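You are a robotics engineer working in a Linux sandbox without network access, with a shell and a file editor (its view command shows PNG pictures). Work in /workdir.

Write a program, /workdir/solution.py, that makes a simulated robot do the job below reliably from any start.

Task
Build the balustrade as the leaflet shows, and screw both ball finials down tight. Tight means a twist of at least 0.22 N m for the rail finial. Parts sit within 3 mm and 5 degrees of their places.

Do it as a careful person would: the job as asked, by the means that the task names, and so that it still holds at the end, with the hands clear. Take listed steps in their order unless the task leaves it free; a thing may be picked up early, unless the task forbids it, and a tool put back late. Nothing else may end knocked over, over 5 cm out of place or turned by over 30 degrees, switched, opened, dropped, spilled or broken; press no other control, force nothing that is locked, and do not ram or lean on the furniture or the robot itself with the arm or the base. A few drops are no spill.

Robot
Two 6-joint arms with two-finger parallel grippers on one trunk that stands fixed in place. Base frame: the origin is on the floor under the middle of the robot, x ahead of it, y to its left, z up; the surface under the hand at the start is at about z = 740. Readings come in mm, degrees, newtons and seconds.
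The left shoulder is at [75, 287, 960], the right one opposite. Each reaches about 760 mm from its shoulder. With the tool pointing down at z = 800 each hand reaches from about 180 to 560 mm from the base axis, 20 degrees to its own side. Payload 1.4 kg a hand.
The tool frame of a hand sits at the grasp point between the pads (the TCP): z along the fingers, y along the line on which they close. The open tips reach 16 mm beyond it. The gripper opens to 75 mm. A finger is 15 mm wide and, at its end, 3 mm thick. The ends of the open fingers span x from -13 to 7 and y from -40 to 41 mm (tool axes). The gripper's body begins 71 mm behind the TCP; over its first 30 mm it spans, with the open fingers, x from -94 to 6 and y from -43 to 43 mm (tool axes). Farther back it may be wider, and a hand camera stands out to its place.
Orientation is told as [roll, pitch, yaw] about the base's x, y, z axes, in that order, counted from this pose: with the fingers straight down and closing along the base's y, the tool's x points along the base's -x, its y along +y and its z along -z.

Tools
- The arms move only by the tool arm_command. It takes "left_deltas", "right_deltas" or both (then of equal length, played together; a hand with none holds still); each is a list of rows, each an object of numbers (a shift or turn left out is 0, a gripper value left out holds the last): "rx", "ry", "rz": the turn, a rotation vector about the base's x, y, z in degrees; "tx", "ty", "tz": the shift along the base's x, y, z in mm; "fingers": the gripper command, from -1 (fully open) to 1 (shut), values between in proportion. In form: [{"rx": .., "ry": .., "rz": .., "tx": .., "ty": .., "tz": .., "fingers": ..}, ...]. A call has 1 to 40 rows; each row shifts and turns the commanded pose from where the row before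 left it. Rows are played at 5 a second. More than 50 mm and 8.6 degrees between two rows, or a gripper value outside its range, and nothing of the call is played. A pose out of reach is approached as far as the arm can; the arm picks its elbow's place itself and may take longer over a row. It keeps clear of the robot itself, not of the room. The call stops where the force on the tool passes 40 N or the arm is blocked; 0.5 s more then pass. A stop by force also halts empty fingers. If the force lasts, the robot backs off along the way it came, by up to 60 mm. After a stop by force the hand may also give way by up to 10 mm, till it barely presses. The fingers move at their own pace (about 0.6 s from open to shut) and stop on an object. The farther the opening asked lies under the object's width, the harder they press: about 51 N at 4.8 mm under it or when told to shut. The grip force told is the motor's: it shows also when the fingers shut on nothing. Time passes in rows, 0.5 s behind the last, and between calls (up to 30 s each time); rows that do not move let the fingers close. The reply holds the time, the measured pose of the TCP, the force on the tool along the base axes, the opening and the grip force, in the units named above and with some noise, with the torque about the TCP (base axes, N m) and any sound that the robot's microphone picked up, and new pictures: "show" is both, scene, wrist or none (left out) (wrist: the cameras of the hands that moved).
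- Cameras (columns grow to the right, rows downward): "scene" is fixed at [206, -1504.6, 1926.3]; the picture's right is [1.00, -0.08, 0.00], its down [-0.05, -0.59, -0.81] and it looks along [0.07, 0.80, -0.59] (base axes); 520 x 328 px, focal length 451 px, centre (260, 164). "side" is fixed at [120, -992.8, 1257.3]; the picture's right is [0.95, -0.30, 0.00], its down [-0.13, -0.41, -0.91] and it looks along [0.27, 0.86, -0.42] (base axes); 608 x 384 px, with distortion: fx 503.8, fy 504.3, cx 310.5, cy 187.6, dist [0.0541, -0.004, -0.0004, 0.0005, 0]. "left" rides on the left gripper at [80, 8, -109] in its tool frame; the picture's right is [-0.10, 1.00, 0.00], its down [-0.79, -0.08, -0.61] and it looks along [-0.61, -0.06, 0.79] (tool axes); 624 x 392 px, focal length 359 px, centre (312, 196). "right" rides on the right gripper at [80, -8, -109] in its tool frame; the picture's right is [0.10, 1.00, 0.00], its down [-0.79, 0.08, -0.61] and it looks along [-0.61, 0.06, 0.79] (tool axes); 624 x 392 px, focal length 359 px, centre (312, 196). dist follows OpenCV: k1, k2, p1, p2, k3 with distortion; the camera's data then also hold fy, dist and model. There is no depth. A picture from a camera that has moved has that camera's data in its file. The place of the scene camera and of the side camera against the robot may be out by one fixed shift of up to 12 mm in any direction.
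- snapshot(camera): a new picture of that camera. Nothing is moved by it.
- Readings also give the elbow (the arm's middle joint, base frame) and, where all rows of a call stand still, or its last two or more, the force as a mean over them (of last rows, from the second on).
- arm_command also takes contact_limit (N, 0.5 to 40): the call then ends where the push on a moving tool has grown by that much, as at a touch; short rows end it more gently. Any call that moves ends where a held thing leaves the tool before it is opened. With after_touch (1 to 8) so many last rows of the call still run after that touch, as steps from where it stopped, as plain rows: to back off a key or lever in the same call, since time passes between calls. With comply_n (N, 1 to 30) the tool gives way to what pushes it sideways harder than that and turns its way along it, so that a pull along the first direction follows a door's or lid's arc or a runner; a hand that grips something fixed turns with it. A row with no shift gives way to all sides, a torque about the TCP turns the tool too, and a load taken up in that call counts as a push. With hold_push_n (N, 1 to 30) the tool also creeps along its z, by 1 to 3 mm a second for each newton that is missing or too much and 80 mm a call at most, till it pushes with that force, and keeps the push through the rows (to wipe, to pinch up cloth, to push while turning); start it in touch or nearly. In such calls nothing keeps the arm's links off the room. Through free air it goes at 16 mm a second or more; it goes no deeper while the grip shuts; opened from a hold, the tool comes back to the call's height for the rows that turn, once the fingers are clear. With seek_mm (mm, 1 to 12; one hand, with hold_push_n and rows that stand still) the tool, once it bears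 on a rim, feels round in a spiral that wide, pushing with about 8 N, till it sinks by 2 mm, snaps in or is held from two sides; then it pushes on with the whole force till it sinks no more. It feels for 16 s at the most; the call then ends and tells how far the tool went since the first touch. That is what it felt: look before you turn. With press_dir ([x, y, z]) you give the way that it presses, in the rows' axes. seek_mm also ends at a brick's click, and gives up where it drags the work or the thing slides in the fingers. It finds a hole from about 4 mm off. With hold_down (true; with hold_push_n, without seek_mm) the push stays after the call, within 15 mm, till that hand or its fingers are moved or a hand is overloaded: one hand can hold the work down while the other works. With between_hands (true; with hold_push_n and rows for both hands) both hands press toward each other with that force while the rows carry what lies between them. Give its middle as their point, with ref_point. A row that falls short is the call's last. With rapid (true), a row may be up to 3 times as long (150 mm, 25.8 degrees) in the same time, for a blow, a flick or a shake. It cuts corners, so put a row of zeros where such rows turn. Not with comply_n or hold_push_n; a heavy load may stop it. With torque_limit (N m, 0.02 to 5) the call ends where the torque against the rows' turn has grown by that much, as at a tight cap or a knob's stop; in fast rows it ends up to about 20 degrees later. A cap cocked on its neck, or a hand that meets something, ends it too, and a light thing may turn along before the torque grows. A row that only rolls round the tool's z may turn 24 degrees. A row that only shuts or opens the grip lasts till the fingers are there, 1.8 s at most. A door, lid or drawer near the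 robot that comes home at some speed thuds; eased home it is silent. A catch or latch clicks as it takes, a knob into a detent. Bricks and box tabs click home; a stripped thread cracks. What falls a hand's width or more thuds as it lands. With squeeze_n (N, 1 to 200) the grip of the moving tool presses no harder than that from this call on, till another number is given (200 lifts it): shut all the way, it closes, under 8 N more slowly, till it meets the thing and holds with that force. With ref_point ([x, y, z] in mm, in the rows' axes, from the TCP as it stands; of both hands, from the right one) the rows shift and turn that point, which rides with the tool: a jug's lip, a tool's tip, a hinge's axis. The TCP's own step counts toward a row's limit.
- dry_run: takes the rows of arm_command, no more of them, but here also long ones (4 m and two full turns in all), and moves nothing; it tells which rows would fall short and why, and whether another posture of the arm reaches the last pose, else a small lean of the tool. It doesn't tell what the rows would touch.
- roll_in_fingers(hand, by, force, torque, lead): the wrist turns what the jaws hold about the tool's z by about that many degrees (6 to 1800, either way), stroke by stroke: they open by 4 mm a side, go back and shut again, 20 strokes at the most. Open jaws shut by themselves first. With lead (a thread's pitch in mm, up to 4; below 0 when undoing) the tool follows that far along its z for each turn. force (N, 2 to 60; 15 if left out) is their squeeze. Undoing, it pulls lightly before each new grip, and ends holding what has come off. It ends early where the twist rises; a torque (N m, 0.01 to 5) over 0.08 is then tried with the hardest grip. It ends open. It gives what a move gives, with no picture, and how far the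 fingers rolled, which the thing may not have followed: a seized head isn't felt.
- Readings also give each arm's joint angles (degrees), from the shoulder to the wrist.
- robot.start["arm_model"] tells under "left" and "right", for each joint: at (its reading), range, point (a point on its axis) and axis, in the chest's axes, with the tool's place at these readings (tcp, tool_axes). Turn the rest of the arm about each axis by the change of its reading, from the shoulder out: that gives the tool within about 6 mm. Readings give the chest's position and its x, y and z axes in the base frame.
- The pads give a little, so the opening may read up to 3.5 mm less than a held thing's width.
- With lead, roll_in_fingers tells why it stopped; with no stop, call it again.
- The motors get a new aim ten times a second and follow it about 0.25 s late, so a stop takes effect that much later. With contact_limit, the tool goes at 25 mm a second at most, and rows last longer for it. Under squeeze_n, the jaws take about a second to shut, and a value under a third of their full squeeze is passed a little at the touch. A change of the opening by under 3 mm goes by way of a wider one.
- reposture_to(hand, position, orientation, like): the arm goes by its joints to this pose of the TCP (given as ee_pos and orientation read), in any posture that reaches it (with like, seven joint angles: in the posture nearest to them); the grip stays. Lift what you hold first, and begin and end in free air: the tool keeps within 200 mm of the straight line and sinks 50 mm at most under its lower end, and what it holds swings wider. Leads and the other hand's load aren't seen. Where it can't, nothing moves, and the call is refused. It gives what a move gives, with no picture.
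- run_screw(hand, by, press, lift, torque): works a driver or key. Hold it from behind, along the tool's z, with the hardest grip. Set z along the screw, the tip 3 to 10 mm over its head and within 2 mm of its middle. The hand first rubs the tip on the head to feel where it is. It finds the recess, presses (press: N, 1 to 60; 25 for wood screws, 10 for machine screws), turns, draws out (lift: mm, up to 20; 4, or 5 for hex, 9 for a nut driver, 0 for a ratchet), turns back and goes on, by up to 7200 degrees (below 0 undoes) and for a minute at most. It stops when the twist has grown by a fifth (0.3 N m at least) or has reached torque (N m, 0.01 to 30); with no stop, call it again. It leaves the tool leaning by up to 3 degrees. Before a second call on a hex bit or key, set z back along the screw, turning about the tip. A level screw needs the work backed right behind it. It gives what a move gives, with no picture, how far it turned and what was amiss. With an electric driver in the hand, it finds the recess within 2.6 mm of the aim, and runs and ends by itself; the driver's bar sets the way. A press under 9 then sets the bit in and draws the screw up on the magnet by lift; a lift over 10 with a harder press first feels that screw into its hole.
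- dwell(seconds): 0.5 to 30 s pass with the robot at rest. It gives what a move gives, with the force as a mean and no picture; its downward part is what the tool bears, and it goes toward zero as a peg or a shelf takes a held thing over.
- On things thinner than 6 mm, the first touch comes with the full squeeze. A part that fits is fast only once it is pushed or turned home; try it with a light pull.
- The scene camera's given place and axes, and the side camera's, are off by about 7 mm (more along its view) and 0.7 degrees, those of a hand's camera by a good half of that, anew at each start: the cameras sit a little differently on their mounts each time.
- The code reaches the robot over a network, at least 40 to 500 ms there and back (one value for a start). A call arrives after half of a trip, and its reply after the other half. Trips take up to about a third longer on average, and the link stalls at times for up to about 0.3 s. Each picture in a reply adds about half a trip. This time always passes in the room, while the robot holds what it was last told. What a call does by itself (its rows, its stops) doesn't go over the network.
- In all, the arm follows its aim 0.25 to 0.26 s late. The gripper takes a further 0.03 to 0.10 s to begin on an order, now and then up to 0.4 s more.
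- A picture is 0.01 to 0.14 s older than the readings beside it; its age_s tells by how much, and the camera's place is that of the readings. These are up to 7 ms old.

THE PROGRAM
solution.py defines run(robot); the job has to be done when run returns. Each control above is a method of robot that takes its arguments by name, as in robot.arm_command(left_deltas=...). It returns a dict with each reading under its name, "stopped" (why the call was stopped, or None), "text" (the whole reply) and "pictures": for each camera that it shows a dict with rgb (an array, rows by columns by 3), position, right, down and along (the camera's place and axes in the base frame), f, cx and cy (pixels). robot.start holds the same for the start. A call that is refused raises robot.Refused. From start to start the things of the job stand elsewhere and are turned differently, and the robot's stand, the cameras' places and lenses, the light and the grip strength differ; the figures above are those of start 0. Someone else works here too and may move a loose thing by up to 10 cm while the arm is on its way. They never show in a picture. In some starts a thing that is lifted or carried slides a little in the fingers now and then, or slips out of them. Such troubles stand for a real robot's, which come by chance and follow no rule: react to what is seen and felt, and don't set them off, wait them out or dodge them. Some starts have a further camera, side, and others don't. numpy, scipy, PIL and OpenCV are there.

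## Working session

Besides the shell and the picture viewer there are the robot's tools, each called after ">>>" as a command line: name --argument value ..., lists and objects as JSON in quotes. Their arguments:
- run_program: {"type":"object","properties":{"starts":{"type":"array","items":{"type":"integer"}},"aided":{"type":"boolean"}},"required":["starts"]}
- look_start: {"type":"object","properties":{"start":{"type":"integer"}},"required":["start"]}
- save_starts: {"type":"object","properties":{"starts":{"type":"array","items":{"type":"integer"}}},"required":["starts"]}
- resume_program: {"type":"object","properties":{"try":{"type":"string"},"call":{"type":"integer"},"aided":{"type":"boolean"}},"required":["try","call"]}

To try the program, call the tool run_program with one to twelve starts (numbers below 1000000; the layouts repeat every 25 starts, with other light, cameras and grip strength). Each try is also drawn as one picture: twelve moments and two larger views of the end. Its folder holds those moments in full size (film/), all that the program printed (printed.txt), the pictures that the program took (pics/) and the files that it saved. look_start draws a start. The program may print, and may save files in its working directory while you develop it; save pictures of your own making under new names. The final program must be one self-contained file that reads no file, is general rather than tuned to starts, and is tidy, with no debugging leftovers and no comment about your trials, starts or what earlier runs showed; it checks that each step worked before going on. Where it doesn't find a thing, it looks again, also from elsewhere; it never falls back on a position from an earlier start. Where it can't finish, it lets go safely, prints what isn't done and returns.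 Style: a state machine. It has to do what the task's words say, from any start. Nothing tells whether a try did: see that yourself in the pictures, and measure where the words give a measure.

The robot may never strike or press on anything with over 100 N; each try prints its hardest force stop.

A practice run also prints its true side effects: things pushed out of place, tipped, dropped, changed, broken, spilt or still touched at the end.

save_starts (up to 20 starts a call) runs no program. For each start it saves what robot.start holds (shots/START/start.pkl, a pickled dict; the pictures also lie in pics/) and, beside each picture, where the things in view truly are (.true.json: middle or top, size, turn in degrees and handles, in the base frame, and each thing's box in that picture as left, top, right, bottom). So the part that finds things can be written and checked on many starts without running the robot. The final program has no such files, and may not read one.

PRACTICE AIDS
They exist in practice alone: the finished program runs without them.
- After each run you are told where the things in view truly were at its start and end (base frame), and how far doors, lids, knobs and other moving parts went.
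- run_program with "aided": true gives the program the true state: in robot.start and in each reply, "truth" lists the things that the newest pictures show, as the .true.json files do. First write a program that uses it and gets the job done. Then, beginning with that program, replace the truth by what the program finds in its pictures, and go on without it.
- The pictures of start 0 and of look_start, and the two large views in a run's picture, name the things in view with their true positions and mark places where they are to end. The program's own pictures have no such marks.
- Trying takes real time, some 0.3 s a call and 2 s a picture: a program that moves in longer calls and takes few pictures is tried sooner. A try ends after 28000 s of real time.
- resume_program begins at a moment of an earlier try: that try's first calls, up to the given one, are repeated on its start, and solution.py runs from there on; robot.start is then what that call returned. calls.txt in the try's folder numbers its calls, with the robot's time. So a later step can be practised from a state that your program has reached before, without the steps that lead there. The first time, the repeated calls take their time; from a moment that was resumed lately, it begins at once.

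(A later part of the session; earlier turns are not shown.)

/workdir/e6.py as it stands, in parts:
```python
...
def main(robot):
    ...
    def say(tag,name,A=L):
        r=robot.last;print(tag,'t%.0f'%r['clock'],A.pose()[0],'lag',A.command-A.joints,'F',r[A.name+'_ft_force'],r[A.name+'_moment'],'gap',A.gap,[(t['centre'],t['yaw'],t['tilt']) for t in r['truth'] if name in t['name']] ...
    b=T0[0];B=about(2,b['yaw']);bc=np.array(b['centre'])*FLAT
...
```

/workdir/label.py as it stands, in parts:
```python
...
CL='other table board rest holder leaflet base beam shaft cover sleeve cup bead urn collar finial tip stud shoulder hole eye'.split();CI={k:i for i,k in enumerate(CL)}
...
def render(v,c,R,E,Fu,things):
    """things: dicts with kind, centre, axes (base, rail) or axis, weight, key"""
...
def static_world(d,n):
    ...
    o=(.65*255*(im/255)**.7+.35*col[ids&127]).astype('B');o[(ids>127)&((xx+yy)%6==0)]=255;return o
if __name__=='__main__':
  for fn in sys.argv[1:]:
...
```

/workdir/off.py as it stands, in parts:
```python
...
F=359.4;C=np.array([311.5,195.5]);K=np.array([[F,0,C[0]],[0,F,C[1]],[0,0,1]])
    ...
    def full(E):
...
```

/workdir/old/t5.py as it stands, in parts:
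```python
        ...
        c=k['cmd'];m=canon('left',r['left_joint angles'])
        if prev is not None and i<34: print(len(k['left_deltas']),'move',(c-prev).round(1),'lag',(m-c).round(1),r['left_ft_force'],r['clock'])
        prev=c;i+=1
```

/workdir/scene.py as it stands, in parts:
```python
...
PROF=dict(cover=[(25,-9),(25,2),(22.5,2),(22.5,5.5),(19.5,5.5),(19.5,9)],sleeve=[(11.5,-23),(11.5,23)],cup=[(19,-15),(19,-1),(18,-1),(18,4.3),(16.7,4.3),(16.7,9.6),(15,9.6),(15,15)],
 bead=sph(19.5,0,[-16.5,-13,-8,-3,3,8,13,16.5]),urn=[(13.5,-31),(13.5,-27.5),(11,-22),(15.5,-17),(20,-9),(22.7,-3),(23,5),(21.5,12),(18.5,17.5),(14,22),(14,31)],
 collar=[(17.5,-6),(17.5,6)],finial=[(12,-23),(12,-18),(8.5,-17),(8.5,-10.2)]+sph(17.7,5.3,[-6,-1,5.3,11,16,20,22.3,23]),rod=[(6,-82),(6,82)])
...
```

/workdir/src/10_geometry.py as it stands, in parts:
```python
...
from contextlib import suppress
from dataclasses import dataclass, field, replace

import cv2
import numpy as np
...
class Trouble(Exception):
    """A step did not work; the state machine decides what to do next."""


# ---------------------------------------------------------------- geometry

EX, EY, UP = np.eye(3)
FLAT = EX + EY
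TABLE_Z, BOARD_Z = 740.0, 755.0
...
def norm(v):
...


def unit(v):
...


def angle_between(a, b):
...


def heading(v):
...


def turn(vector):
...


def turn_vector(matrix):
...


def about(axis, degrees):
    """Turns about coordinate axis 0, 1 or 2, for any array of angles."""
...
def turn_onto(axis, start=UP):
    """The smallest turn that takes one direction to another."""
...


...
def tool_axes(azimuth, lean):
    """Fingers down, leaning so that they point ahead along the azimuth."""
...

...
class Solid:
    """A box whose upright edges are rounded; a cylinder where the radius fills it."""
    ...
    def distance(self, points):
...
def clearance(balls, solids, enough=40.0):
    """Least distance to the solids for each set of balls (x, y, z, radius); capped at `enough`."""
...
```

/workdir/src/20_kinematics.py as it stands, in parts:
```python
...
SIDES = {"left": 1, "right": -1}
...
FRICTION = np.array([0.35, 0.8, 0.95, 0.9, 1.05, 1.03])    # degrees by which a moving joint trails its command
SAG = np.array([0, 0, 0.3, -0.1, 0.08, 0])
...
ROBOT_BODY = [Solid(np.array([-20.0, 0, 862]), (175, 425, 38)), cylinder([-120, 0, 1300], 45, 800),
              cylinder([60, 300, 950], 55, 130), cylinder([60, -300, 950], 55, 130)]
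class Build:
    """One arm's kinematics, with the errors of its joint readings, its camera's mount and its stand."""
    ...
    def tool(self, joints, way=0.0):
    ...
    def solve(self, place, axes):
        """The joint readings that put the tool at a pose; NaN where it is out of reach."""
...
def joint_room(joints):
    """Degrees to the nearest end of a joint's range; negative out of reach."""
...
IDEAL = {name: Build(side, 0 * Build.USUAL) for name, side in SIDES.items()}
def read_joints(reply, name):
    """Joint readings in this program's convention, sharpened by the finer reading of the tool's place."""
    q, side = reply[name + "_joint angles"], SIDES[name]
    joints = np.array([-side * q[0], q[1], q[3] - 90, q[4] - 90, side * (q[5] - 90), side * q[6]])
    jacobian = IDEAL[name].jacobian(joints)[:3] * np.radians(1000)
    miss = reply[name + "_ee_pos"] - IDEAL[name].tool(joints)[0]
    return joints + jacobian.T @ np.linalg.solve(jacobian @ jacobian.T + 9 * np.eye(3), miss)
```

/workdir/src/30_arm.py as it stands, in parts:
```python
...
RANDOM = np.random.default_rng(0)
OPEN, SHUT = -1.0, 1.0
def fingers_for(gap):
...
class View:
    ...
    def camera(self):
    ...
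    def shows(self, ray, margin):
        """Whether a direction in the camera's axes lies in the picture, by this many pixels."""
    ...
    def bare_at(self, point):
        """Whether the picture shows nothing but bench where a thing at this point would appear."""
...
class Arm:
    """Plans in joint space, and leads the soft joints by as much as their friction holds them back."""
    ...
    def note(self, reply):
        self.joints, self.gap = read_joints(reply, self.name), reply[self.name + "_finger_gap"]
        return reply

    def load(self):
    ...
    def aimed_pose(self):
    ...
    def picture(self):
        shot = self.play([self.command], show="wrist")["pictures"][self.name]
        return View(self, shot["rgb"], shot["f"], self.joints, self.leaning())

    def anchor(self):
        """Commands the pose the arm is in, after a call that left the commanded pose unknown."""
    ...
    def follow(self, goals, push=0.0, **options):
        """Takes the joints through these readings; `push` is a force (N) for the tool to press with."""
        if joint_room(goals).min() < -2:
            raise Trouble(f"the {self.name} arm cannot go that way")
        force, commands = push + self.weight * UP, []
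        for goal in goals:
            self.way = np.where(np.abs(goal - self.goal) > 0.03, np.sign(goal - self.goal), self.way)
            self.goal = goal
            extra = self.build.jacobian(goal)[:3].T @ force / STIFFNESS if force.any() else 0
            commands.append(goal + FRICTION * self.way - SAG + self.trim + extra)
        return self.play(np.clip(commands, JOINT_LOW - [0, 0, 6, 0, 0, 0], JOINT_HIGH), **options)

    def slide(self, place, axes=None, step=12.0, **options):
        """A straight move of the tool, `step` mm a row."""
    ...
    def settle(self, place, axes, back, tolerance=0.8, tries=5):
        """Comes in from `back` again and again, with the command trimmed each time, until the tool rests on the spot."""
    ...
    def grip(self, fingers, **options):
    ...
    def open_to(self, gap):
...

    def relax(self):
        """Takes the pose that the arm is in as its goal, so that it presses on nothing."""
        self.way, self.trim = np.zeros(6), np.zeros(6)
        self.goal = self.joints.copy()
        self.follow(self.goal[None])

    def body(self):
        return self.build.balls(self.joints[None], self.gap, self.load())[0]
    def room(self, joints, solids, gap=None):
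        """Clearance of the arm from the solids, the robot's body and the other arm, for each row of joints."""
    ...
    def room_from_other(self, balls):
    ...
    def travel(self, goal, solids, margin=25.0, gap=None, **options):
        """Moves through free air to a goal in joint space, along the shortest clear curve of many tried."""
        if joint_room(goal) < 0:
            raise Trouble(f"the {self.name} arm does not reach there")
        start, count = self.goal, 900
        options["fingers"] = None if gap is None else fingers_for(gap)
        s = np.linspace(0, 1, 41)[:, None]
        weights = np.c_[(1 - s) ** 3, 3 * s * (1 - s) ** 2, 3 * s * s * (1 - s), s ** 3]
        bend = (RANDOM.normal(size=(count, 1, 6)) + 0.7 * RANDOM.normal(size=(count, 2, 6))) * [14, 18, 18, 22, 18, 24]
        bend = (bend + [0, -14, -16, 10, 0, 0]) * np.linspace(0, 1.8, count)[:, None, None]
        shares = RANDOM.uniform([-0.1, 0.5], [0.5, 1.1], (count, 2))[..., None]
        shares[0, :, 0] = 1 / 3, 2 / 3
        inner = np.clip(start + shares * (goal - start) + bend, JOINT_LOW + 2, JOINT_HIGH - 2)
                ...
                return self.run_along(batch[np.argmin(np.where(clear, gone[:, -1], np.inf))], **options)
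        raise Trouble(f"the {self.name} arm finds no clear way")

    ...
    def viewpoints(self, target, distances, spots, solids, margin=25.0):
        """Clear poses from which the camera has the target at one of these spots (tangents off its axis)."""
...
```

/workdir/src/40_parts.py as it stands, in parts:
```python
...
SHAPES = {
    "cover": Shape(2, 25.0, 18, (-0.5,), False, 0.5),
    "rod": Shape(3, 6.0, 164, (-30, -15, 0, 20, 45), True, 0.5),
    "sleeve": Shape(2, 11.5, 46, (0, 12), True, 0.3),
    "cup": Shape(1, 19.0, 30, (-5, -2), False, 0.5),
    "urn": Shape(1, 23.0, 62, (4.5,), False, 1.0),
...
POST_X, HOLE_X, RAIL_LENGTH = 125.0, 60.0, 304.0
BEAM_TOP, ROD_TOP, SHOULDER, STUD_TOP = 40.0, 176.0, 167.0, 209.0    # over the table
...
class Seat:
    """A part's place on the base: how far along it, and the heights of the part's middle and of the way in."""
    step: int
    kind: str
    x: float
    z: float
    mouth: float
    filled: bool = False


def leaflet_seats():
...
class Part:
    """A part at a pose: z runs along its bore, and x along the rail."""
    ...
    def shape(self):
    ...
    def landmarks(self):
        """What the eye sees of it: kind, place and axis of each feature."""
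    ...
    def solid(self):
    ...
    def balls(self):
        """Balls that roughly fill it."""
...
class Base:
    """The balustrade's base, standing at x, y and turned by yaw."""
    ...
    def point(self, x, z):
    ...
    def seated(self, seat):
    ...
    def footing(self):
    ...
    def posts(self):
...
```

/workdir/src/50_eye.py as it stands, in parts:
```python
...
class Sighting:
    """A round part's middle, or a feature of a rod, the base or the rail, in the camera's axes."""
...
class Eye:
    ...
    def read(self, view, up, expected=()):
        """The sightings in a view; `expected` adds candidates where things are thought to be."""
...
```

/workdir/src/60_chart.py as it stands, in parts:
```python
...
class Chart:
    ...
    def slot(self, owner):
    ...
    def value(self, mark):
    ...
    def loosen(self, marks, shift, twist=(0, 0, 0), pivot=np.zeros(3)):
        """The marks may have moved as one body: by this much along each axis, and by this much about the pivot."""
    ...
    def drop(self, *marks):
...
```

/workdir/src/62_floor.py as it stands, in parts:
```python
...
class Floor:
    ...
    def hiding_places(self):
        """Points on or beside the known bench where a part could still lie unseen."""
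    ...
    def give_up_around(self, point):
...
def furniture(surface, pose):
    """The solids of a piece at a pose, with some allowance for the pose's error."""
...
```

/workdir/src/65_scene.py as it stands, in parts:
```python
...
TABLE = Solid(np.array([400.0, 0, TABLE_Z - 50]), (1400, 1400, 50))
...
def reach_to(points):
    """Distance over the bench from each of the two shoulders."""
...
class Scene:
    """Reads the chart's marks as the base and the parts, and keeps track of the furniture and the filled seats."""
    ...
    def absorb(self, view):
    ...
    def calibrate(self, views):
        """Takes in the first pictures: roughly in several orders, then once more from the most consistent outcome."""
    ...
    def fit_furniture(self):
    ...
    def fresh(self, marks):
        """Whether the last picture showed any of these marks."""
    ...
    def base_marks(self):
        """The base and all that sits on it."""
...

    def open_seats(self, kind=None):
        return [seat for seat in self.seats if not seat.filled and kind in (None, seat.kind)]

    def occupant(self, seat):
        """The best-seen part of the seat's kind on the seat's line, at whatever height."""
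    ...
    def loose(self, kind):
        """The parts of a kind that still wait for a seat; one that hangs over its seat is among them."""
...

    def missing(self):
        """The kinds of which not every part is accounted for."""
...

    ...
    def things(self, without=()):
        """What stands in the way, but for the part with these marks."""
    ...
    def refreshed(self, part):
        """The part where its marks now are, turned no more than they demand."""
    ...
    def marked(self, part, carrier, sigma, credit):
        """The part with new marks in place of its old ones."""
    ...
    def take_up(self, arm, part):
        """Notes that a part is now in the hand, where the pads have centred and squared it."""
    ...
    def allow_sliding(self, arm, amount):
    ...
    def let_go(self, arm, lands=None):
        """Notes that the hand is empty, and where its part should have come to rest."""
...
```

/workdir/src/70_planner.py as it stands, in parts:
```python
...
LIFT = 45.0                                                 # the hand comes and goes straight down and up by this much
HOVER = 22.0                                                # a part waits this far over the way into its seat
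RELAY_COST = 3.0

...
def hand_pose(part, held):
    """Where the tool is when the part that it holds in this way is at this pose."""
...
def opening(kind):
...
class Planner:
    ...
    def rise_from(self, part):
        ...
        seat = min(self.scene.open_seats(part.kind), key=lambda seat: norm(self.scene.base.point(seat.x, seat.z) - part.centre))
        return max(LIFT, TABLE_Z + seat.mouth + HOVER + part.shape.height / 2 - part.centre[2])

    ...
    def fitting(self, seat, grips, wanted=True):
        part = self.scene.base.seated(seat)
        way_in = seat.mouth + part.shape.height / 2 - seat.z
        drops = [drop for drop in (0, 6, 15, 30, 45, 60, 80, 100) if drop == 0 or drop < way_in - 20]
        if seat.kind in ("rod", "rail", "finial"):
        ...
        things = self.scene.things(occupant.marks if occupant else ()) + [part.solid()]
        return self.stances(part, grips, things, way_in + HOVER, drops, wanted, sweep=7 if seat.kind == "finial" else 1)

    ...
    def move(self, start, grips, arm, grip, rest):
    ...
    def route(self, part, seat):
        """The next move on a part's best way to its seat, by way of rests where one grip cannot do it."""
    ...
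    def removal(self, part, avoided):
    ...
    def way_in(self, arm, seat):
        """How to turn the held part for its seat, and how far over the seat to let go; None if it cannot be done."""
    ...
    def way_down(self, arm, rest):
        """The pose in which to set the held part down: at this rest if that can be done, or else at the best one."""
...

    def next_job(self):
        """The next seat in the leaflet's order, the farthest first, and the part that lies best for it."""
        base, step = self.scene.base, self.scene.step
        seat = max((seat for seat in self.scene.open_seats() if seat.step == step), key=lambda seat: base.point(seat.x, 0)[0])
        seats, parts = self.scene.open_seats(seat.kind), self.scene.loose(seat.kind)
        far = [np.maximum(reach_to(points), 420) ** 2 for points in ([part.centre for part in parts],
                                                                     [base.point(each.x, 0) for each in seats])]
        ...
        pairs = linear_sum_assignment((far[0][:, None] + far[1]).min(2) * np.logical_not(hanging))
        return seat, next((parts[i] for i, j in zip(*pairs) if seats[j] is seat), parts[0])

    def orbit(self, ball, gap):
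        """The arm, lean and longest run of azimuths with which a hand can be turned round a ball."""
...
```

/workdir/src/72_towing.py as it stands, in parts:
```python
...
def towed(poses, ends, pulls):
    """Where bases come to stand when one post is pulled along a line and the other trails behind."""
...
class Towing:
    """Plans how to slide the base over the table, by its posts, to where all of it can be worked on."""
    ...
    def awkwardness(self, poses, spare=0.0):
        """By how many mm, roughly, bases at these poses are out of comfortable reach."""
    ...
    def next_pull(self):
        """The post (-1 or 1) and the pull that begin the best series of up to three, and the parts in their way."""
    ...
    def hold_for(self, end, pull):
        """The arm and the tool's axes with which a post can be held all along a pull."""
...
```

```bash
cd /workdir; python3 - <<'E'
p='src/40_parts.py';s=open(p).read()
s=s.replace('''    """A part's place on the base: how far along it, and the heights of the part's middle and of the way in."""
    step: int
    kind: str
    x: float
    z: float
    mouth: float
    filled: bool = False
''','''    """A part's place: how far along the base, and how high its middle, over the table."""
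    step: int
    kind: str
    x: float
    z: float
    top: float          # the part has to come in from over this height
    filled: bool = False
    tight: bool = False

    @property
    def hover(self):
        """Height of the part's middle while it waits to go in."""
        return self.top + SHAPES[self.kind].height / 2 + 22

    @property
    def entry(self):
        """Height of the part's middle as it meets the close fit."""
        return (SHOULDER if self.kind == "cover" else self.top) + SHAPES[self.kind].height / 2
''')
open(p,'w').write(s)
p='src/70_planner.py';s=open(p).read()
s=s.replace('''HOVER = 22.0                                                # a part waits this far over the way into its seat
''','')
s=s.replace("TABLE_Z + seat.mouth + HOVER + part.shape.height / 2 - part.centre[2]","TABLE_Z + seat.hover - part.centre[2]")
s=s.replace('''        way_in = seat.mouth + part.shape.height / 2 - seat.z
''','').replace("drop < way_in - 20]","seat.z + drop < seat.entry - 14]").replace("way_in + HOVER, drops","seat.hover - seat.z, drops")
open(p,'w').write(s)
p='src/30_arm.py';s=open(p).read()
s=s.replace('''    def relax(self):''','''    def relax(self, **options):''').replace('''        self.follow(self.goal[None])

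''','''        self.follow(self.goal[None], **options)

''')
open(p,'w').write(s)
p='src/65_scene.py';s=open(p).read()
s=s.replace('''    def open_seats(self''','''    def loosen_base(self, amount):
        """Allows for the base having slid, with all that sits on it."""
        self.chart.loosen(self.base_marks(), amount * FLAT, amount / 2 * UP, self.base.point(0, 0))

    def on_line(self, seat, height):
        """A seat's part with its middle at this height; the line follows a rod that leans in its hole."""
        part = replace(self.base.seated(seat), centre=self.base.point(seat.x, height))
        rod = self.occupant(replace(seat, kind="rod")) if seat.top == ROD_TOP else None
        if rod:
            lean = self.chart.value(rod.marks[0]) - self.base.point(seat.x, 0)
            part.centre += lean * FLAT * min(1.0, (height - BEAM_TOP) / (seat.entry - BEAM_TOP))
        return part

    def open_seats(self''')
open(p,'w').write(s)
E
cat > src/75_lookout.py <<'E'
# ---------------------------------------------------------------- looking round

PARKED = np.array([70.0, -10, -10, -20, 0, 0])
SURVEY = np.array([[40.0, -10, 15, -10, 5, 0], [25, 0, 20, -25, -40, 105], [-10, 10, 5, -20, -30, 85], [0, 0, 5, -15, 5, 10],
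                   [-65, 0, 20, -15, 40, -95], [-30, -5, 25, -35, 45, -100], [-10, 25, -25, -15, 0, -105],
                   [20, 20, -15, -10, 20, -105], [20, 30, -20, -10, 40, -80]])
# The space that things on the bench may fill, as long as nothing is known of them.
UNSEEN = [Solid(np.array([400.0, 0, 850]), (700, 1200, 105)), Solid(np.array([820.0, 0, 900]), (400, 1200, 110))]
PICTURE_SPOTS = ((-0.4, -0.25), (0, -0.25), (0.4, -0.25))     # clear of the fingers


def mirrored(joints, arm):
    return joints * np.where([1, 0, 0, 0, 1, 1], arm.build.side, 1)


class Lookout:
    """Takes the hand cameras to where they see what is asked."""

    def __init__(self, scene):
        self.scene, self.arms = scene, scene.arms

    def look(self, arm):
        return self.scene.absorb(arm.picture())

    def park(self, arm, solids=None):
        goal = mirrored(PARKED, arm)
        if np.abs(arm.goal - goal).max() > 1:
            arm.travel(goal, solids or self.scene.solids())

    def engage(self, arm):
        """Gets the other arm out of this one's way, unless it holds a part."""
        if not arm.other.held:
            self.park(arm.other)
        return arm

    def survey(self):
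        views = []
        for arm in self.arms:
            self.park(arm, UNSEEN)
        for arm in self.arms:
            for joints in mirrored(SURVEY, arm):
                with suppress(Trouble):
                    arm.travel(joints, UNSEEN, 15, gap=0, rest=1)
                    views.append(arm.picture())
            self.park(arm, UNSEEN)
        self.scene.calibrate(views)
        self.scene.fit_furniture()

    def inspect(self, point, slope=65, distances=(170, 230), across=0 * UP):
        """A picture of a point by a free hand, from about this slope and, if that can be, across this direction."""
        solids = self.scene.solids() + ([] if self.scene.base else UNSEEN)
        active = [np.abs(arm.goal - mirrored(PARKED, arm)).max() > 1 for arm in self.arms]
        for index in np.argsort(reach_to(point) - 120 * np.array(active) + RANDOM.normal(0, 25, 2)):
            arm = self.arms[index]
            if arm.held:
                continue
            self.engage(arm)
            for farther in (1, 1.6):
                joints, eyes = arm.viewpoints(point, farther * np.array(distances), PICTURE_SPOTS, solids)
                if len(joints):
                    costs = (np.abs(joints - arm.goal).max(1) / 70 + self.hindrance(arm, point, eyes, slope, across)
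                             + RANDOM.exponential(0.4, len(joints)))
                    for best in np.argsort(costs)[:3]:
                        with suppress(NoWay):
                            arm.travel(joints[best], solids, rest=1)
                            return self.look(arm)
        raise NoWay("no camera can be brought to look there")

    def hindrance(self, arm, point, eyes, slope, across):
        sights = unit(eyes - point)
        lines = np.linspace(point + 45 * sights, eyes, 16, axis=1)
        lines = np.concatenate([lines, np.full(lines.shape[:2] + (1,), 4.0)], -1)
        hidden = np.minimum(clearance(lines, self.scene.things() + ROBOT_BODY), arm.room_from_other(lines)) < 2
        return (4 * hidden + np.abs(90 - angle_between(sights, UP) - slope) / 15
                + 2.5 * (unit(sights * FLAT) @ unit(across * FLAT)) ** 2 + norm(eyes - point) / 150)

    def search(self, hint):
        """Looks at the place nearest to the hint where a part could lie unseen; False if there is none left."""
        places = self.scene.floor.hiding_places()
        places = places[reach_to(places).min(1) < 720]
        known = self.scene.things() + ROBOT_BODY + (self.scene.base.footing() if self.scene.base else [])
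        places = places[clearance(np.c_[places, np.zeros(len(places))][:, None], known, 30) > 22]
        if not len(places):
            return False
        place = places[norm((places - hint) * FLAT).argmin()]
        with suppress(NoWay):
            self.inspect(place, 70, (260, 330))
        self.scene.floor.give_up_around(place)
        return True


E
cat > src/78_hands.py <<'E'
# ---------------------------------------------------------------- handling parts

FULL_SQUEEZE, LIGHT_SQUEEZE = 200, 15
THREAD_PITCH, THREAD_LENGTH = 1.25, 10.0
TIGHT_ENOUGH = 0.32     # N m over the arm's own friction


def width_fits(kind, gap):
    return 0.7 * 2 * SHAPES[kind].radius - 3 < gap < 2 * SHAPES[kind].radius + 3


class Hands:
    """The skills; each raises Trouble where what it sees or feels is not as it should be."""

    def __init__(self, scene, planner, lookout):
        self.scene, self.planner, self.lookout = scene, planner, lookout

    def come_over(self, arm, place, axes, **options):
        self.lookout.engage(arm).travel(arm.build.solve(place, axes), self.scene.solids(), rest=1, **options)

    def pick(self, move):
        arm, scene, kind = move.arm, self.scene, move.part.kind
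        place, axes = hand_pose(move.part, move.grip)
        self.come_over(arm, place + move.rise * UP, axes, gap=opening(kind), squeeze_n=FULL_SQUEEZE)
        arm.settle(place + 28 * UP, axes, 15 * UP, 1.5, tries=2)
        view = self.lookout.look(arm)
        part = scene.refreshed(move.part)
        if view.bare_at(part.centre) or norm(part.centre - move.part.centre) > 6:
            raise Trouble(f"the {kind} is no longer where it was")
        place, axes = hand_pose(part, move.grip)
        if norm(arm.settle(place, axes, 20 * UP, tries=4)) > 4:
            raise Trouble(f"the fingers do not get round the {kind}")
        if not width_fits(kind, arm.grip(SHUT)):
            raise Trouble(f"the fingers have not closed on the {kind}")
        scene.take_up(arm, part)
        arm.weight = part.shape.weight
        arm.slide(place + move.rise * UP, step=10, rest=1)

    def study_load(self, arm, helped, spots=()):
        """Finds how the part sits in the fingers, with the other hand's camera if need be. True if it was seen."""
        scene, marks = self.scene, arm.held.marks[arm.held.kind == "rod":]
        before = scene.chart.pictures
        for sliding in (1, 8):
            scene.allow_sliding(arm, sliding)
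            sight = self.lookout.look(arm).camera()[1][:, 2]
            if helped or not scene.fresh(marks):
                for spot in spots or [scene.chart.place(mark) for mark in marks]:
                    with suppress(NoWay):
                        self.lookout.inspect(spot, 45 if arm.held.kind == "rail" else 28, across=sight)
            if min(mark.seen for mark in marks) > before:
                break
        self.lookout.engage(arm)
        if not width_fits(arm.held.kind, arm.gap):
            raise Trouble(f"the {arm.held.kind} has left the fingers")
        arm.held = scene.refreshed(arm.held)

    def release(self, arm, lands, height):
        """Lets go without strain in the arm, and rises until the part, were it still held, would be at this height."""
        rise = height - (arm.pose()[0] + arm.pose()[1] @ arm.held.centre)[2]
        part = self.scene.let_go(arm, lands)
        arm.relax(fingers=fingers_for(opening(part.kind)), rest=3)
        arm.slide(arm.aimed_pose()[0] + rise * UP, step=15)
        return part

    def set_down(self, arm, rest):
        rest = self.planner.way_down(arm, rest)
        place, axes = hand_pose(rest, arm.held)
        self.come_over(arm, place + LIFT * UP, axes)
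        self.study_load(arm, False)
        place, axes = hand_pose(rest, arm.held)
        arm.settle(place + 8 * UP, axes, 20 * UP, 1.5, tries=3)
        arm.slide(place - 1.5 * UP, step=3, rest=1)
        self.release(arm, rest, rest.centre[2] + LIFT)

    def fit(self, arm, seat, turned, drop, helped):
        """Puts the held part in its seat, letting go `drop` over it. False if the way in has to be planned anew."""
        scene = self.scene

        def pose(height):
            return hand_pose(scene.on_line(seat, height).turned(turned), arm.held)

        planned, before = pose(seat.hover), scene.chart.pictures
        self.come_over(arm, *planned)
        scene.loosen_base(0.5)
        ends = (-POST_X, POST_X) if seat.kind == "rail" else (seat.x,)
        self.study_load(arm, helped or seat.kind in ("rod", "rail"), [scene.base.point(x, seat.top + 20) for x in ends])
        if max(mark.seen for mark in scene.base_marks()) <= before:
            self.look_at_base(25)
        place, axes = pose(seat.hover)
        if norm(place - planned[0]) > 6 or norm(turn_vector(axes @ planned[1].T)) > 4:
            return False
        arm.settle(*pose(seat.entry + 4), 15 * UP, 0.5, tries=6)
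        if seat.kind == "finial":
            self.start_thread(arm, *pose(seat.entry - 5))
        elif not self.lower(arm, pose, seat.entry - 10, seat.z + (drop or -1.5)):
            arm.relax()
            arm.slide(*pose(seat.hover), step=10)
            scene.loosen_base(1.5)
            raise Trouble(f"the {seat.kind} does not go in")
        self.release(arm, scene.on_line(seat, seat.z + THREAD_LENGTH * (seat.kind == "finial")), TABLE_Z + seat.hover)
        scene.loosen_base(1.0)
        return True

    def look_at_base(self, doubt):
        """Finds the base again, wherever near its old place it now stands."""
        self.scene.loosen_base(doubt)
        for _ in range(4):
            self.lookout.inspect(self.scene.base.point(0, 110), 45, (300, 360), self.scene.base.axes[:, 0])
            if self.scene.fresh(self.scene.chart.of("base")):
                return
        raise Trouble("the base is not to be seen")

    def lower(self, arm, pose, first, last):
        """Goes down by stages, working the part loose where it catches. False if it stays caught."""
        for stage, height in enumerate(np.linspace(first, last, 2 + int((first - last) / 25))):
            place, axes = pose(height)
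            arm.slide(place, axes, step=8 if stage else 3.5, rest=1)
            for radius in (2, 3.5, 5, None):
                if arm.pose()[0][2] < place[2] + 4:
                    break
                if radius is None:
                    return False
                self.wiggle(arm, place, axes, radius)
        return True

    @staticmethod
    def wiggle(arm, place, axes, radius):
        angles = np.arange(0, 450, 30)
        swell = np.minimum(1, np.minimum(angles + 30, angles[-1] - angles) / 60)[:, None]
        twists = about(2, 0.3 * radius * swell[:, 0] * np.sin(np.radians(2 * angles)))
        arm.follow(arm.build.solve(place + radius * swell * about(2, angles)[:, :, 0], twists @ axes), push=-2 * UP, rest=1)

    @staticmethod
    def start_thread(arm, place, axes):
        arm.slide(place, axes, step=3, rest=1)
        centre, twists = place + axes @ arm.held.centre, about(2, -np.arange(4, 73, 4))
        arm.follow(arm.build.solve(centre + twists @ (place - centre), twists @ axes), rest=1)

    def tighten(self, seat, finial):
        """Turns a finial down stroke by stroke, until the lightly closed fingers slip on it."""
        ball, gap = finial.centre * UP + self.scene.base.point(seat.x, 0) * FLAT + finial.shape.holds[0] * UP, opening("finial")
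        lowest = TABLE_Z + seat.z + finial.shape.holds[0]
        arm, lean, azimuths = self.planner.orbit(ball, gap)
        axes = tool_axes(azimuths, lean)
        places = -axes @ [-2, 0, 3]
        self.come_over(arm, ball + places[0] + LIFT * UP, axes[0], gap=gap, squeeze_n=LIGHT_SQUEEZE)
        arm.settle(ball + places[0], axes[0], 20 * UP)
        idle = arm.follow(arm.build.solve(ball + places, axes)[1:], rest=2)[arm.name + "_moment"][2]
        turned, firm = 0.0, 0
        while firm < 2 and turned < 1.6 * 360 * THREAD_LENGTH / THREAD_PITCH:
            arm.follow(arm.build.solve(ball + places, axes)[-2::-2])
            arm.settle(ball + places[0], axes[0], 6 * UP, 1.5, tries=2)
            if not width_fits("finial", arm.grip(SHUT)):
                raise Trouble("the fingers have not closed on the finial")
            twist = arm.follow(arm.build.solve(ball + places, axes)[1:], rest=2)[arm.name + "_moment"][2] - idle
            firm = firm + 1 if twist > TIGHT_ENOUGH else 0
            arm.relax(fingers=fingers_for(gap), rest=3)
            turned += azimuths[0] - azimuths[-1]
            ball[2] = max(lowest, ball[2] - THREAD_PITCH * (azimuths[0] - azimuths[-1]) / 360)
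        arm.slide(arm.aimed_pose()[0] + LIFT * UP)
        self.scene.marked(self.scene.on_line(seat, seat.z), None, 4.0, 0.5)
        self.scene.chart.drop(*finial.marks)
        return firm >= 2

    def tow(self, arm, axes, end, pull):
        """Pulls the base by a post, held so lightly that it can turn in the fingers."""
        scene = self.scene
        start = scene.base.point(end * POST_X, TOW_HEIGHT)
        self.come_over(arm, start + 110 * UP, axes, gap=50, squeeze_n=LIGHT_SQUEEZE)
        arm.slide(start + 20 * UP)
        arm.settle(start, axes, 20 * UP, 1.5, tries=3)
        if not 17 < arm.grip(SHUT) < 27:
            raise Trouble("the fingers have not closed on the post")
        goal = start + np.r_[pull, 0]
        try:
            arm.slide(goal, step=6, rest=1)
            arm.slide(goal + np.clip((goal - arm.pose()[0]) * FLAT, -30, 30), step=6, rest=1)
            arm.relax(rest=1)
        finally:
            scene.move_base(towed(scene.base.pose, end, (arm.pose()[0] - start)[:2]))
        arm.open_to(50)
        arm.slide(arm.aimed_pose()[0] + 110 * UP)
        self.look_at_base(8)

    def withdraw(self, arm):
        """Opens an empty hand, and rises until hand and load are clear."""
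        if not arm.held:
            arm.relax(fingers=fingers_for(arm.gap + 12), rest=3)
        place, axes = arm.aimed_pose()
        path = arm.build.solve(place + np.outer(np.arange(0, 200, 10), UP), axes)
        path = path[np.minimum.accumulate(joint_room(path)) > 0]
        clear = np.flatnonzero(arm.room(path, self.scene.solids()) > 20) if len(path) else ()
        if len(path):
            arm.follow(path[:clear[0] + 1 if len(clear) else None])


E
cat > src/85_job.py <<'E'
# ---------------------------------------------------------------- the state machine

class State(Enum):
    SURVEY = auto()
    TAKE_STOCK = auto()
    SEARCH = auto()
    PLACE_BASE = auto()
    CHOOSE = auto()
    PICK = auto()
    SET_DOWN = auto()
    FIT = auto()
    CHECK = auto()
    TIGHTEN = auto()
    RECOVER = auto()
    FINISH = auto()
    DONE = auto()


class Job:
    """Each state is the method of its name, and returns the next state."""

    PATIENCE = 60       # changes of state allowed between two finished seats
    MOST_PULLS = 6

    def __init__(self, robot):
        self.robot, self.arms = robot, [Arm(robot, name) for name in SIDES]
        self.arms[0].other, self.arms[1].other = self.arms[1], self.arms[0]
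        self.scene = Scene(self.arms)
        self.planner, self.towing, self.lookout = Planner(self.scene), Towing(self.scene), Lookout(self.scene)
        self.hands = Hands(self.scene, self.planner, self.lookout)
        self.state, self.patience = State.SURVEY, self.PATIENCE
        self.seat = self.move = self.inspected = None
        self.hint = np.array([350.0, 0, TABLE_Z])       # where to begin looking for what is missing
        self.searches = self.pulls = self.attempts = 0

    def advance(self):
        try:
            self.state = getattr(self, self.state.name.lower())()
        except (Trouble, self.robot.Refused) as trouble:
            print(f"Trouble: {trouble}.")
            self.state = State.RECOVER
        self.patience -= 1
        if self.patience < 0 and self.state is not State.DONE:
            self.state = State.FINISH

    def survey(self):
        for arm in self.arms:
            arm.anchor()
        self.lookout.survey()
        return State.TAKE_STOCK

    def take_stock(self):
        scene = self.scene
        if not scene.base:
            return State.SEARCH
        for seat in scene.open_seats():
            if seat.step == scene.step and seat.kind != "finial" and self.sits(scene.occupant(seat), seat):
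                self.fill(seat)
        self.seat = next((seat for seat in scene.seats if seat.kind == "finial" and seat.filled and not seat.tight), None)
        if self.seat:
            return State.TIGHTEN
        if not scene.open_seats():
            return State.FINISH
        if not scene.loose(scene.next_seat().kind) or (scene.missing() and self.searches < 6):
            return State.SEARCH
        awkward = self.towing.awkwardness(scene.base.pose[None])[0] > 0
        return State.PLACE_BASE if awkward and self.pulls < self.MOST_PULLS else State.CHOOSE

    def search(self):
        self.searches += 1
        self.patience += 1.5
        if not self.lookout.search(self.hint):
            self.scene.floor.searched[:] = False
            self.patience -= 20
        self.scene.fit_furniture()
        return State.TAKE_STOCK

    def place_base(self):
        self.pulls += 1
        self.hands.look_at_base(1)
        end, pull, blockers = self.towing.next_pull()
        if blockers:
            self.move = self.planner.removal(blockers[0], self.scene.base.footing())
            return State.PICK
        self.hands.tow(*self.towing.hold_for(end, pull), end, pull)
        self.patience = self.PATIENCE
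        return State.TAKE_STOCK

    def choose(self):
        """Takes a close look at the next part, and then plans its move."""
        scene = self.scene
        self.seat = scene.next_seat()
        part = self.planner.part_for(self.seat)
        if part.marks == self.inspected:
            self.move, self.inspected = self.planner.route(part, self.seat), None
            return State.PICK
        self.hint, before = part.centre, scene.chart.pictures
        for mark in part.marks:
            if mark in scene.chart.marks:
                self.lookout.inspect(scene.chart.value(mark))
        for mark in part.marks:
            mark.credit -= 1.0 * (mark.seen <= before)
        if min(mark.seen for mark in part.marks) > before:
            self.inspected = part.marks
        else:
            self.lose_track(part.centre)
        if part.kind == "rail":
            scene.fit_furniture()
        return State.TAKE_STOCK

    def pick(self):
        self.attempts = 0
        self.hands.pick(self.move)
        return State.SET_DOWN if self.move.rest else State.FIT

    def set_down(self):
        self.hands.set_down(self.move.arm, self.move.rest)
        return State.TAKE_STOCK

    def fit(self):
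        self.attempts += 1
        way = self.planner.way_in(self.move.arm, self.seat)
        if way is None or self.attempts > 5:
            return State.SET_DOWN
        return State.CHECK if self.hands.fit(self.move.arm, self.seat, *way, helped=self.attempts > 1) else State.FIT

    def sits(self, part, seat, higher=0.0):
        return bool(part) and min(mark.seen for mark in part.marks) >= 0 and -4 < part.centre[2] - TABLE_Z - seat.z < 4 + higher

    def look_at(self, seat):
        """The part that is seen on a seat's line, if any is in three pictures."""
        scene, before = self.scene, self.scene.chart.pictures
        for _ in range(3):
            marks = scene.base.seated(seat).landmarks()
            self.lookout.inspect(marks[RANDOM.integers(2) * (seat.kind == "rail")][1], 35, across=scene.base.axes[:, 0])
            part = scene.occupant(seat)
            if part and part.marks[0].seen > before:
                return part

    def fill(self, seat):
        seat.filled, self.patience = True, self.PATIENCE
        print(f"Step {seat.step}: the {seat.kind} is in place.")

    def check(self):
        """A part that was felt to go in counts as seated, unless it is seen to hang higher."""
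        part = self.look_at(self.seat)
        if part and not self.sits(part, self.seat, (THREAD_LENGTH + 2) * (self.seat.kind == "finial")):
            raise Trouble(f"the {self.seat.kind} is not down in its seat")
        self.fill(self.seat)
        return State.TAKE_STOCK

    def tighten(self):
        part = self.scene.occupant(self.seat) or self.look_at(self.seat)
        if not part:
            self.seat.filled = False
            raise Trouble("the finial is not on its stud")
        firm = self.hands.tighten(self.seat, part)
        part = self.look_at(self.seat)
        if not firm or (part and not self.sits(part, self.seat)):
            raise Trouble("the finial is not tight yet")
        self.seat.tight, self.patience = True, self.PATIENCE
        return State.TAKE_STOCK

    def lose_track(self, place):
        self.hint, self.searches = place, 0
        self.scene.floor.searched[:] = False

    def recover(self):
        self.inspected = None
        for arm in self.arms:
            lost = arm.held and not width_fits(arm.held.kind, arm.grip(SHUT))
            if lost:
                self.lose_track(arm.pose()[0])
                self.scene.let_go(arm)
            self.hands.withdraw(arm)
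            if lost:
                self.lookout.inspect(self.hint * FLAT + (TABLE_Z + 50) * UP, 50, (260, 330))
        if any(arm.held for arm in self.arms):
            return State.SET_DOWN if self.move.rest else State.FIT
        return State.TAKE_STOCK

    def finish(self):
        for arm in self.arms:
            with suppress(Trouble, self.robot.Refused):
                self.hands.withdraw(arm)
                if arm.held:
                    self.hands.set_down(arm, None)
                self.lookout.park(arm)
        for seat in self.scene.seats:
            if not seat.filled or (seat.kind == "finial" and not seat.tight):
                print(f"Not done: step {seat.step}, the {seat.kind} is not {'tight' if seat.filled else 'in place'}.")
        return State.DONE


def run(robot):
    job = Job(robot)
    while job.state is not State.DONE:
        job.advance()
E
python3 - <<'E'
p='/workdir/src/10_geometry.py';s=open(p).read()
s=s.replace('''from dataclasses import dataclass, field, replace
''','''from dataclasses import dataclass, field, replace
from enum import Enum, auto
''')
s=s.replace('''what to do next."""
''','''what to do next."""


class NoWay(Trouble):
    """No clear way was found, and nothing has moved."""
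''')
open(p,'w').write(s)
p='/workdir/src/30_arm.py';s=open(p).read()
s=s.replace('raise Trouble(f"the {self.name} arm cannot go','raise NoWay(f"the {self.name} arm cannot go').replace('raise Trouble(f"the {self.name} arm does not','raise NoWay(f"the {self.name} arm does not').replace('raise Trouble(f"the {self.name} arm finds','raise NoWay(f"the {self.name} arm finds')
open(p,'w').write(s)
p='/workdir/src/70_planner.py';s=open(p).read()
s=s.replace('''    def next_job(self):
        """The next seat in the leaflet's order, the farthest first, and the part that lies best for it."""
        base, step = self.scene.base, self.scene.step
        seat = max((seat for seat in self.scene.open_seats() if seat.step == step), key=lambda seat: base.point(seat.x, 0)[0])
        seats, parts = self.scene.open_seats(seat.kind), self.scene.loose(seat.kind)
''','''    def part_for(self, seat):
        """The part that lies best for a seat, with the other seats of its kind in mind."""
        base, seats, parts = self.scene.base, self.scene.open_seats(seat.kind), self.scene.loose(seat.kind)
''').replace("return seat, next((parts[i]","return next((parts[i]")
open(p,'w').write(s)
p='/workdir/src/65_scene.py';s=open(p).read()
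s=s.replace('''    def missing(self):''','''    def next_seat(self):
        """The next in the leaflet's order; within a step, the farthest comes first."""
        return min(self.open_seats(), key=lambda seat: (seat.step, -round(self.base.point(seat.x, 0)[0] / 50)))

    def missing(self):''')
s=s.replace('''    def on_line(self''','''    def move_base(self, pose):
        """Takes the base to stand at a new pose; what sits on it will be seen anew."""
        mark, *riders = self.base_marks()
        self.chart.drop(*riders)
        self.chart.state[self.chart.slot(mark)] = pose

    def on_line(self''')
open(p,'w').write(s)
E
cat > fake.py <<'E'
"""fake.py layouts... : the whole job on a toy robot with synthetic sightings"""
from lib import *
import label,copy,traceback
from scene import PROF
G=globals();VERB=int(os.environ.get('V',0))
class Fake:
    class Refused(Exception): pass
    def __init__(s,n,seed=0):
        f=glob.glob(f'/workdir/lab/*_start{n%25}.an')[0];d=pickle.load(open(f,'rb'));s.Fu=label.static_world(d,n)[0];s.rng=np.random.default_rng(n)
        s.T=copy.deepcopy(pickle.load(open(f[:-2]+'fix','rb'))['things'][-1]);s.start=pickle.load(open(f'/workdir/shots/{n%25}/start.pkl','rb'))
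        s.E=np.array(d['E']);s.B={h:Build(SIDES[h],np.r_[e,np.zeros(6)]) for h,e in zip(SIDES,s.E)}
        s.j={h:read_joints(s.start,h) for h in SIDES};s.cmd={h:s.j[h].copy() for h in SIDES};s.gap={h:75. for h in SIDES};s.held={h:None for h in SIDES};s.t=0;s.pics=0;s.notes=[];s.mz=0;s.worst={}
        for t in s.T:
            if 'axes' not in t: t['axes']=turn_onto(t['axis'])
        s.base=next(t for t in s.T if t['kind']=='base');s.b0=s.base['centre'].copy()
        s.furn=[x for k,v in s.Fu.items() if k!='bench' for x in furniture({'left':'board','right':'board'}.get(k,k),v+(about(2,v[2])@[-5,0,0] if k=='leaflet' else 0))]
        s.slip=float(os.environ.get('SLIP',0))
    def bp(s): return Base(np.r_[s.base['centre'][:2],heading(s.base['axes'][:,0])])
    def pose(s,h): return s.B[h].tool(s.j[h],np.clip((s.cmd[h]-s.j[h])/.5,-1,1))
    def reply(s,stopped=None):
        r=dict(stopped=stopped,text='',clock=s.t)
        for h,g in SIDES.items():
            a=s.j[h];r.update({h+'_joint angles':[-g*a[0],a[1],0,a[2]+90,a[3]+90,g*a[4]+90,g*a[5]],h+'_ee_pos':IDEAL[h].tool(a)[0],h+'_finger_gap':s.gap[h],h+'_moment':[0,0,s.mz],h+'_ft_force':[0,0,0]})
        return r
    def reposture_to(s,hand,**k): s.cmd[hand]=s.j[hand].copy();s.t+=1;return s.reply()
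    def fingers(s,h,f):
        gap=(1-f)/2*75;p,A=s.pose(h);H=s.held[h]
        if H and gap>s.gap[h]+1:
            t=H[0];s.held[h]=None
            if t['kind']!='base' and not H[3]: s.land(t)
        elif H: return
        elif gap<s.gap[h]-1:
            for t in s.T:
                if t['kind']=='base':
                    for e in(-1,1):
                        q=s.bp().point(125*e,0)
                        if norm((q-p)[:2])<8 and p[2]<900 and gap<24: s.held[h]=(t,e,None,0);s.gap[h]=23;return
                    continue
                P=Part(t['kind'],t['centre'],t['axes'])
                if P.solid().distance(p+A@[0,0,6])<0 and gap<2*P.shape.radius:
                    c=(t['centre']-p)@A
                    if abs(c[1])>3: s.notes.append(f"off grip {t['kind']} {c.round(1)}")
                    a=A.T@t['axes'];a=turn_onto(EY*np.sign(a[1,1]),a[:,1])@a if t['kind']=='rail' else turn_onto(unit(a[:,2]*[1,0,1]),a[:,2])@a
                    s.held[h]=(t,c*[1,0,1],a,'turns' in t);s.gap[h]=2*P.shape.radius-1.5;return
        s.gap[h]=gap
    def land(s,t,scatter=0):
        k=t['kind'];B=s.bp();sh=SHAPES[k]
        for seat in leaflet_seats():
            e=(t['centre']-B.point(seat.x,seat.z))
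            if seat.kind==k and norm(e[:2])<8 and e[2]+seat.z<seat.entry and angle_between(t['axes'][:,2]*(np.sign(t['axes'][2,2]) if sh.reversible else 1),UP)<10:
                s.notes.append(f'{k}:{norm(e[:2]):.1f}/{e[2]:.0f}');t['centre']=B.point(seat.x,seat.z+10*(k=='finial'));t['axes']=B.axes.copy();t['axis']=UP;t['seated']=1
                if k=='finial': t['turns']=0
                return
        if scatter: t['centre']=t['centre']+np.r_[s.rng.normal(0,30,2),0];t['axes']=about(2,s.rng.uniform(0,360))@about(1,0 if k=='rail' else 90 if k=='rod' else s.rng.choice([0,180]) if k in('cover','collar') else s.rng.choice([0,90,90,180]))
        z=755 if any(f.distance(np.r_[t['centre'][:2],750])<0 for f in s.furn) else 740;up=abs(t['axes'][2,2])>.7
        t['axes']=turn_onto(UP*np.sign(t['axes'][2,2]) if up else unit(t['axes'][:,2]*FLAT),t['axes'][:,2])@t['axes'];t['axis']=t['axes'][:,2];z+=sh.height/2 if up else sh.radius
        s.notes.append(f"({'LOST' if scatter else 'rest'} {k} {'up' if up else 'lying'} {t['centre'][2]-z:.0f})");t['centre']=np.r_[t['centre'][:2],z]
    def arm_command(s,show='none',**k):
        h='left' if 'left_deltas' in k else 'right';s.mz=0;stop=None;J=[]
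        for r in k[h+'_deltas']:
            d=np.array([r[x] for x in('tx','ty','tz')]);w=[r[x] for x in('rx','ry','rz')];assert norm(d)<=50 and norm(w)<=8.6,(d,w)
            if 'fingers' in r: s.fingers(h,r['fingers'])
            p0,A0=s.pose(h);p,A=IDEAL[h].tool(s.cmd[h]);s.cmd[h]=c=IDEAL[h].solve(p+d,turn(w)@A);assert np.isfinite(c).all()
            c=c+SAG;s.j[h]=np.clip(s.j[h],c-FRICTION,c+FRICTION);s.t+=.2;p,A=s.pose(h);H=s.held[h];J.append(s.j[h])
            if H and H[0]['kind']=='base':
                q=towed(s.bp().pose,H[1],(p-p0)[:2]);s.base['centre'][:2]=q[:2];s.base['axes']=about(2,q[2])
            elif H and H[3]:
                t=H[0];t['turns']-=turn_vector(A@A0.T)[2]/360;t['centre'][2]=960+max(0,10-1.25*t['turns']);s.mz=.5*(t['turns']>8)
            elif H:
                t=H[0];t['centre'],t['axes']=p+A@H[1],A@H[2];t['axis']=t['axes'][:,2]
                if norm(d)>15 and s.rng.random()<s.slip: s.held[h]=None;s.gap[h]=0;s.land(t,1);stop='the held thing left the tool';break
        H=s.held[h];S=[TABLE]+s.furn+s.bp().footing()+s.bp().posts()+[Part(t['kind'],t['centre'],t['axes']).solid() for t in s.T if t['kind']!='base' and not(H and H[0] is t)]
        c=clearance(s.B[h].balls(np.array(J),s.gap[h]+4*bool(H)),S).min()
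        if c<-1.5: s.notes.append(f'!TOUCH {s.job.state.name} {c:.0f}')
        s.t+=.8;r=s.reply(stop)
        if show!='none': s.pics+=1;s.t+=.5;r['pictures']={h:dict(rgb=np.zeros((392,624,3),'B'),f=359.4)};o='left' if h=='right' else 'right';s.shots=getattr(s,'shots',[])+[(r['pictures'][h]['rgb'],dict(h=h,oj=s.j[o],ogap=s.gap[o],gap=s.gap[h]),s.B[h].camera(s.j[h],np.clip((s.cmd[h]-s.j[h])/.5,-1,1)),copy.deepcopy(s.T))];s.shots=s.shots[-20:]
        return r
def fake_read(self,view,up,expected=()):
    t0=time.process_time();_,v,(c,R),T=next(x for x in F.shots if x[0] is view.rgb);ids,M=label.render(v,c,R,F.E,F.Fu,T);area=np.bincount(ids.ravel(),minlength=128)[32:32+len(M)];ids=ids[::2,::2]
    view.surfaces=np.dstack([(ids==0)|(ids>127)|(ids==label.ANY)]+[ids==k for k in range(1,6)]+[(ids>5)&(ids<9)]).astype('f');out=[]
    for m,a in zip(M,area):
        k=label.CL[int(m[0])];p=m[1:4].astype(float);dist=norm(p);size=SPANS[k]/dist*180
        if view.shows(p,0) and size>4.5 and a>size**2*(.3 if k in('tip','stud') else .6): out.append(Sighting(k,unit(p+F.rng.normal(0,.3,3)),dist*np.exp(F.rng.normal(0,.015)),.02,unit(m[4:7]+F.rng.normal(0,.03,3)),.9,.9))
    F.render+=time.process_time()-t0;return out
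Eye.read=fake_read
if __name__=='__main__':
  for n in map(int,sys.argv[1:]):
    G['F']=F=Fake(n);F.render=0;G['RANDOM']=np.random.default_rng(n);t0=time.process_time();job=F.job=Job(F);G['print']=lambda *a,**k:F.notes.append('['+a[0]+']') if not a[0].startswith('Step') else 0;import builtins;P=builtins.print
    try:
        while job.state is not State.DONE:
            st=job.state;t1=time.process_time()-F.render;k=len(F.notes);job.advance()
            if st in(State.SEARCH,State.PLACE_BASE): F.notes.append(st.name[0])
            if st is State.CHOOSE and job.state is State.PICK: m=job.move;F.notes.append('%s%d'%(m.arm.name[0].upper(),round(np.degrees(np.arctan2(-m.grip.axes[0,2],-m.grip.axes[2,2])))))
            if VERB: P('%5.0f'%F.t,st.name,'cpu %.1f'%(time.process_time()-F.render-t1),*F.notes[k:],flush=True)
    except Exception: traceback.print_exc()
    P(n,'seated',sum('seated' in t for t in F.T),'t %.0f pics %d cpu %.0f'%(F.t,F.pics,time.process_time()-t0-F.render),'base',(F.base['centre']-F.b0)[:2].round(),*F.notes,flush=True)
E
V=1 timeout 550 python3 fake.py 0 2>&1 | tail -150
```

```text
  120 SURVEY cpu 3.3
  120 TAKE_STOCK cpu 0.0
  127 CHOOSE cpu 0.1
  127 TAKE_STOCK cpu 0.0
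  127 CHOOSE cpu 0.1 L55
  140 PICK cpu 0.1
  167 FIT cpu 0.3 cover:0.3/14
Step 2: the cover is in place.
  173 CHECK cpu 0.2
  173 TAKE_STOCK cpu 0.0
  179 CHOOSE cpu 0.1
  179 TAKE_STOCK cpu 0.0
  179 CHOOSE cpu 0.1 R50
  210 PICK cpu 0.3
  234 FIT cpu 0.4 cover:1.2/60
Step 2: the cover is in place.
  239 CHECK cpu 0.2
  239 TAKE_STOCK cpu 0.0
  249 CHOOSE cpu 0.2
  249 TAKE_STOCK cpu 0.0
  252 CHOOSE cpu 0.1
  252 TAKE_STOCK cpu 0.0
  256 CHOOSE cpu 0.1
  256 TAKE_STOCK cpu 0.0
  259 CHOOSE cpu 0.1
  259 TAKE_STOCK cpu 0.0
  262 CHOOSE cpu 0.1
  262 TAKE_STOCK cpu 0.0
  262 CHOOSE cpu 0.2 L70
  278 PICK cpu 0.2
  313 FIT cpu 0.5 rod:0.0/-1
Trouble: the rod is not down in its seat.
  319 CHECK cpu 0.2
  324 RECOVER cpu 0.0
  324 TAKE_STOCK cpu 0.0
  333 CHOOSE cpu 0.4
  333 TAKE_STOCK cpu 0.0
  344 CHOOSE cpu 0.5
  344 TAKE_STOCK cpu 0.0
  352 CHOOSE cpu 0.2
  352 TAKE_STOCK cpu 0.0
  359 CHOOSE cpu 0.2
  359 TAKE_STOCK cpu 0.0
  367 CHOOSE cpu 0.2
  367 TAKE_STOCK cpu 0.0
  374 CHOOSE cpu 0.2
  374 TAKE_STOCK cpu 0.0
  396 CHOOSE cpu 0.3
  396 TAKE_STOCK cpu 0.0
  405 CHOOSE cpu 0.4
  405 TAKE_STOCK cpu 0.0
  413 CHOOSE cpu 0.4
  413 TAKE_STOCK cpu 0.0
  422 CHOOSE cpu 0.4
  422 TAKE_STOCK cpu 0.0
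  431 CHOOSE cpu 0.4
  431 TAKE_STOCK cpu 0.0
  440 CHOOSE cpu 0.4
  440 TAKE_STOCK cpu 0.0
  449 CHOOSE cpu 0.4
  449 TAKE_STOCK cpu 0.0
  458 CHOOSE cpu 0.4
  458 TAKE_STOCK cpu 0.0
  466 CHOOSE cpu 0.4
  466 TAKE_STOCK cpu 0.0
  474 CHOOSE cpu 0.4
  474 TAKE_STOCK cpu 0.0
  483 CHOOSE cpu 0.5
  483 TAKE_STOCK cpu 0.0
  491 CHOOSE cpu 0.4
  491 TAKE_STOCK cpu 0.0
  500 CHOOSE cpu 0.4
  500 TAKE_STOCK cpu 0.0
  509 CHOOSE cpu 0.4
  509 TAKE_STOCK cpu 0.0
  518 CHOOSE cpu 0.3
  518 TAKE_STOCK cpu 0.0
  526 CHOOSE cpu 0.4
Not done: step 3, the rod is not in place.
Not done: step 3, the rod is not in place.
Not done: step 3, the rod is not in place.
Not done: step 4, the cup is not in place.
Not done: step 4, the sleeve is not in place.
Not done: step 4, the sleeve is not in place.
Not done: step 5, the urn is not in place.
Not done: step 5, the bead is not in place.
Not done: step 5, the bead is not in place.
Not done: step 6, the rail is not in place.
Not done: step 7, the collar is not in place.
Not done: step 7, the collar is not in place.
Not done: step 8, the finial is not in place.
Not done: step 8, the finial is not in place.
  538 FINISH cpu 0.1
0 seated 3 t 538 pics 79 cpu 15 base [0. 0.] L55 cover:0.3/14 R50 cover:1.2/60 L70 rod:0.0/-1
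```

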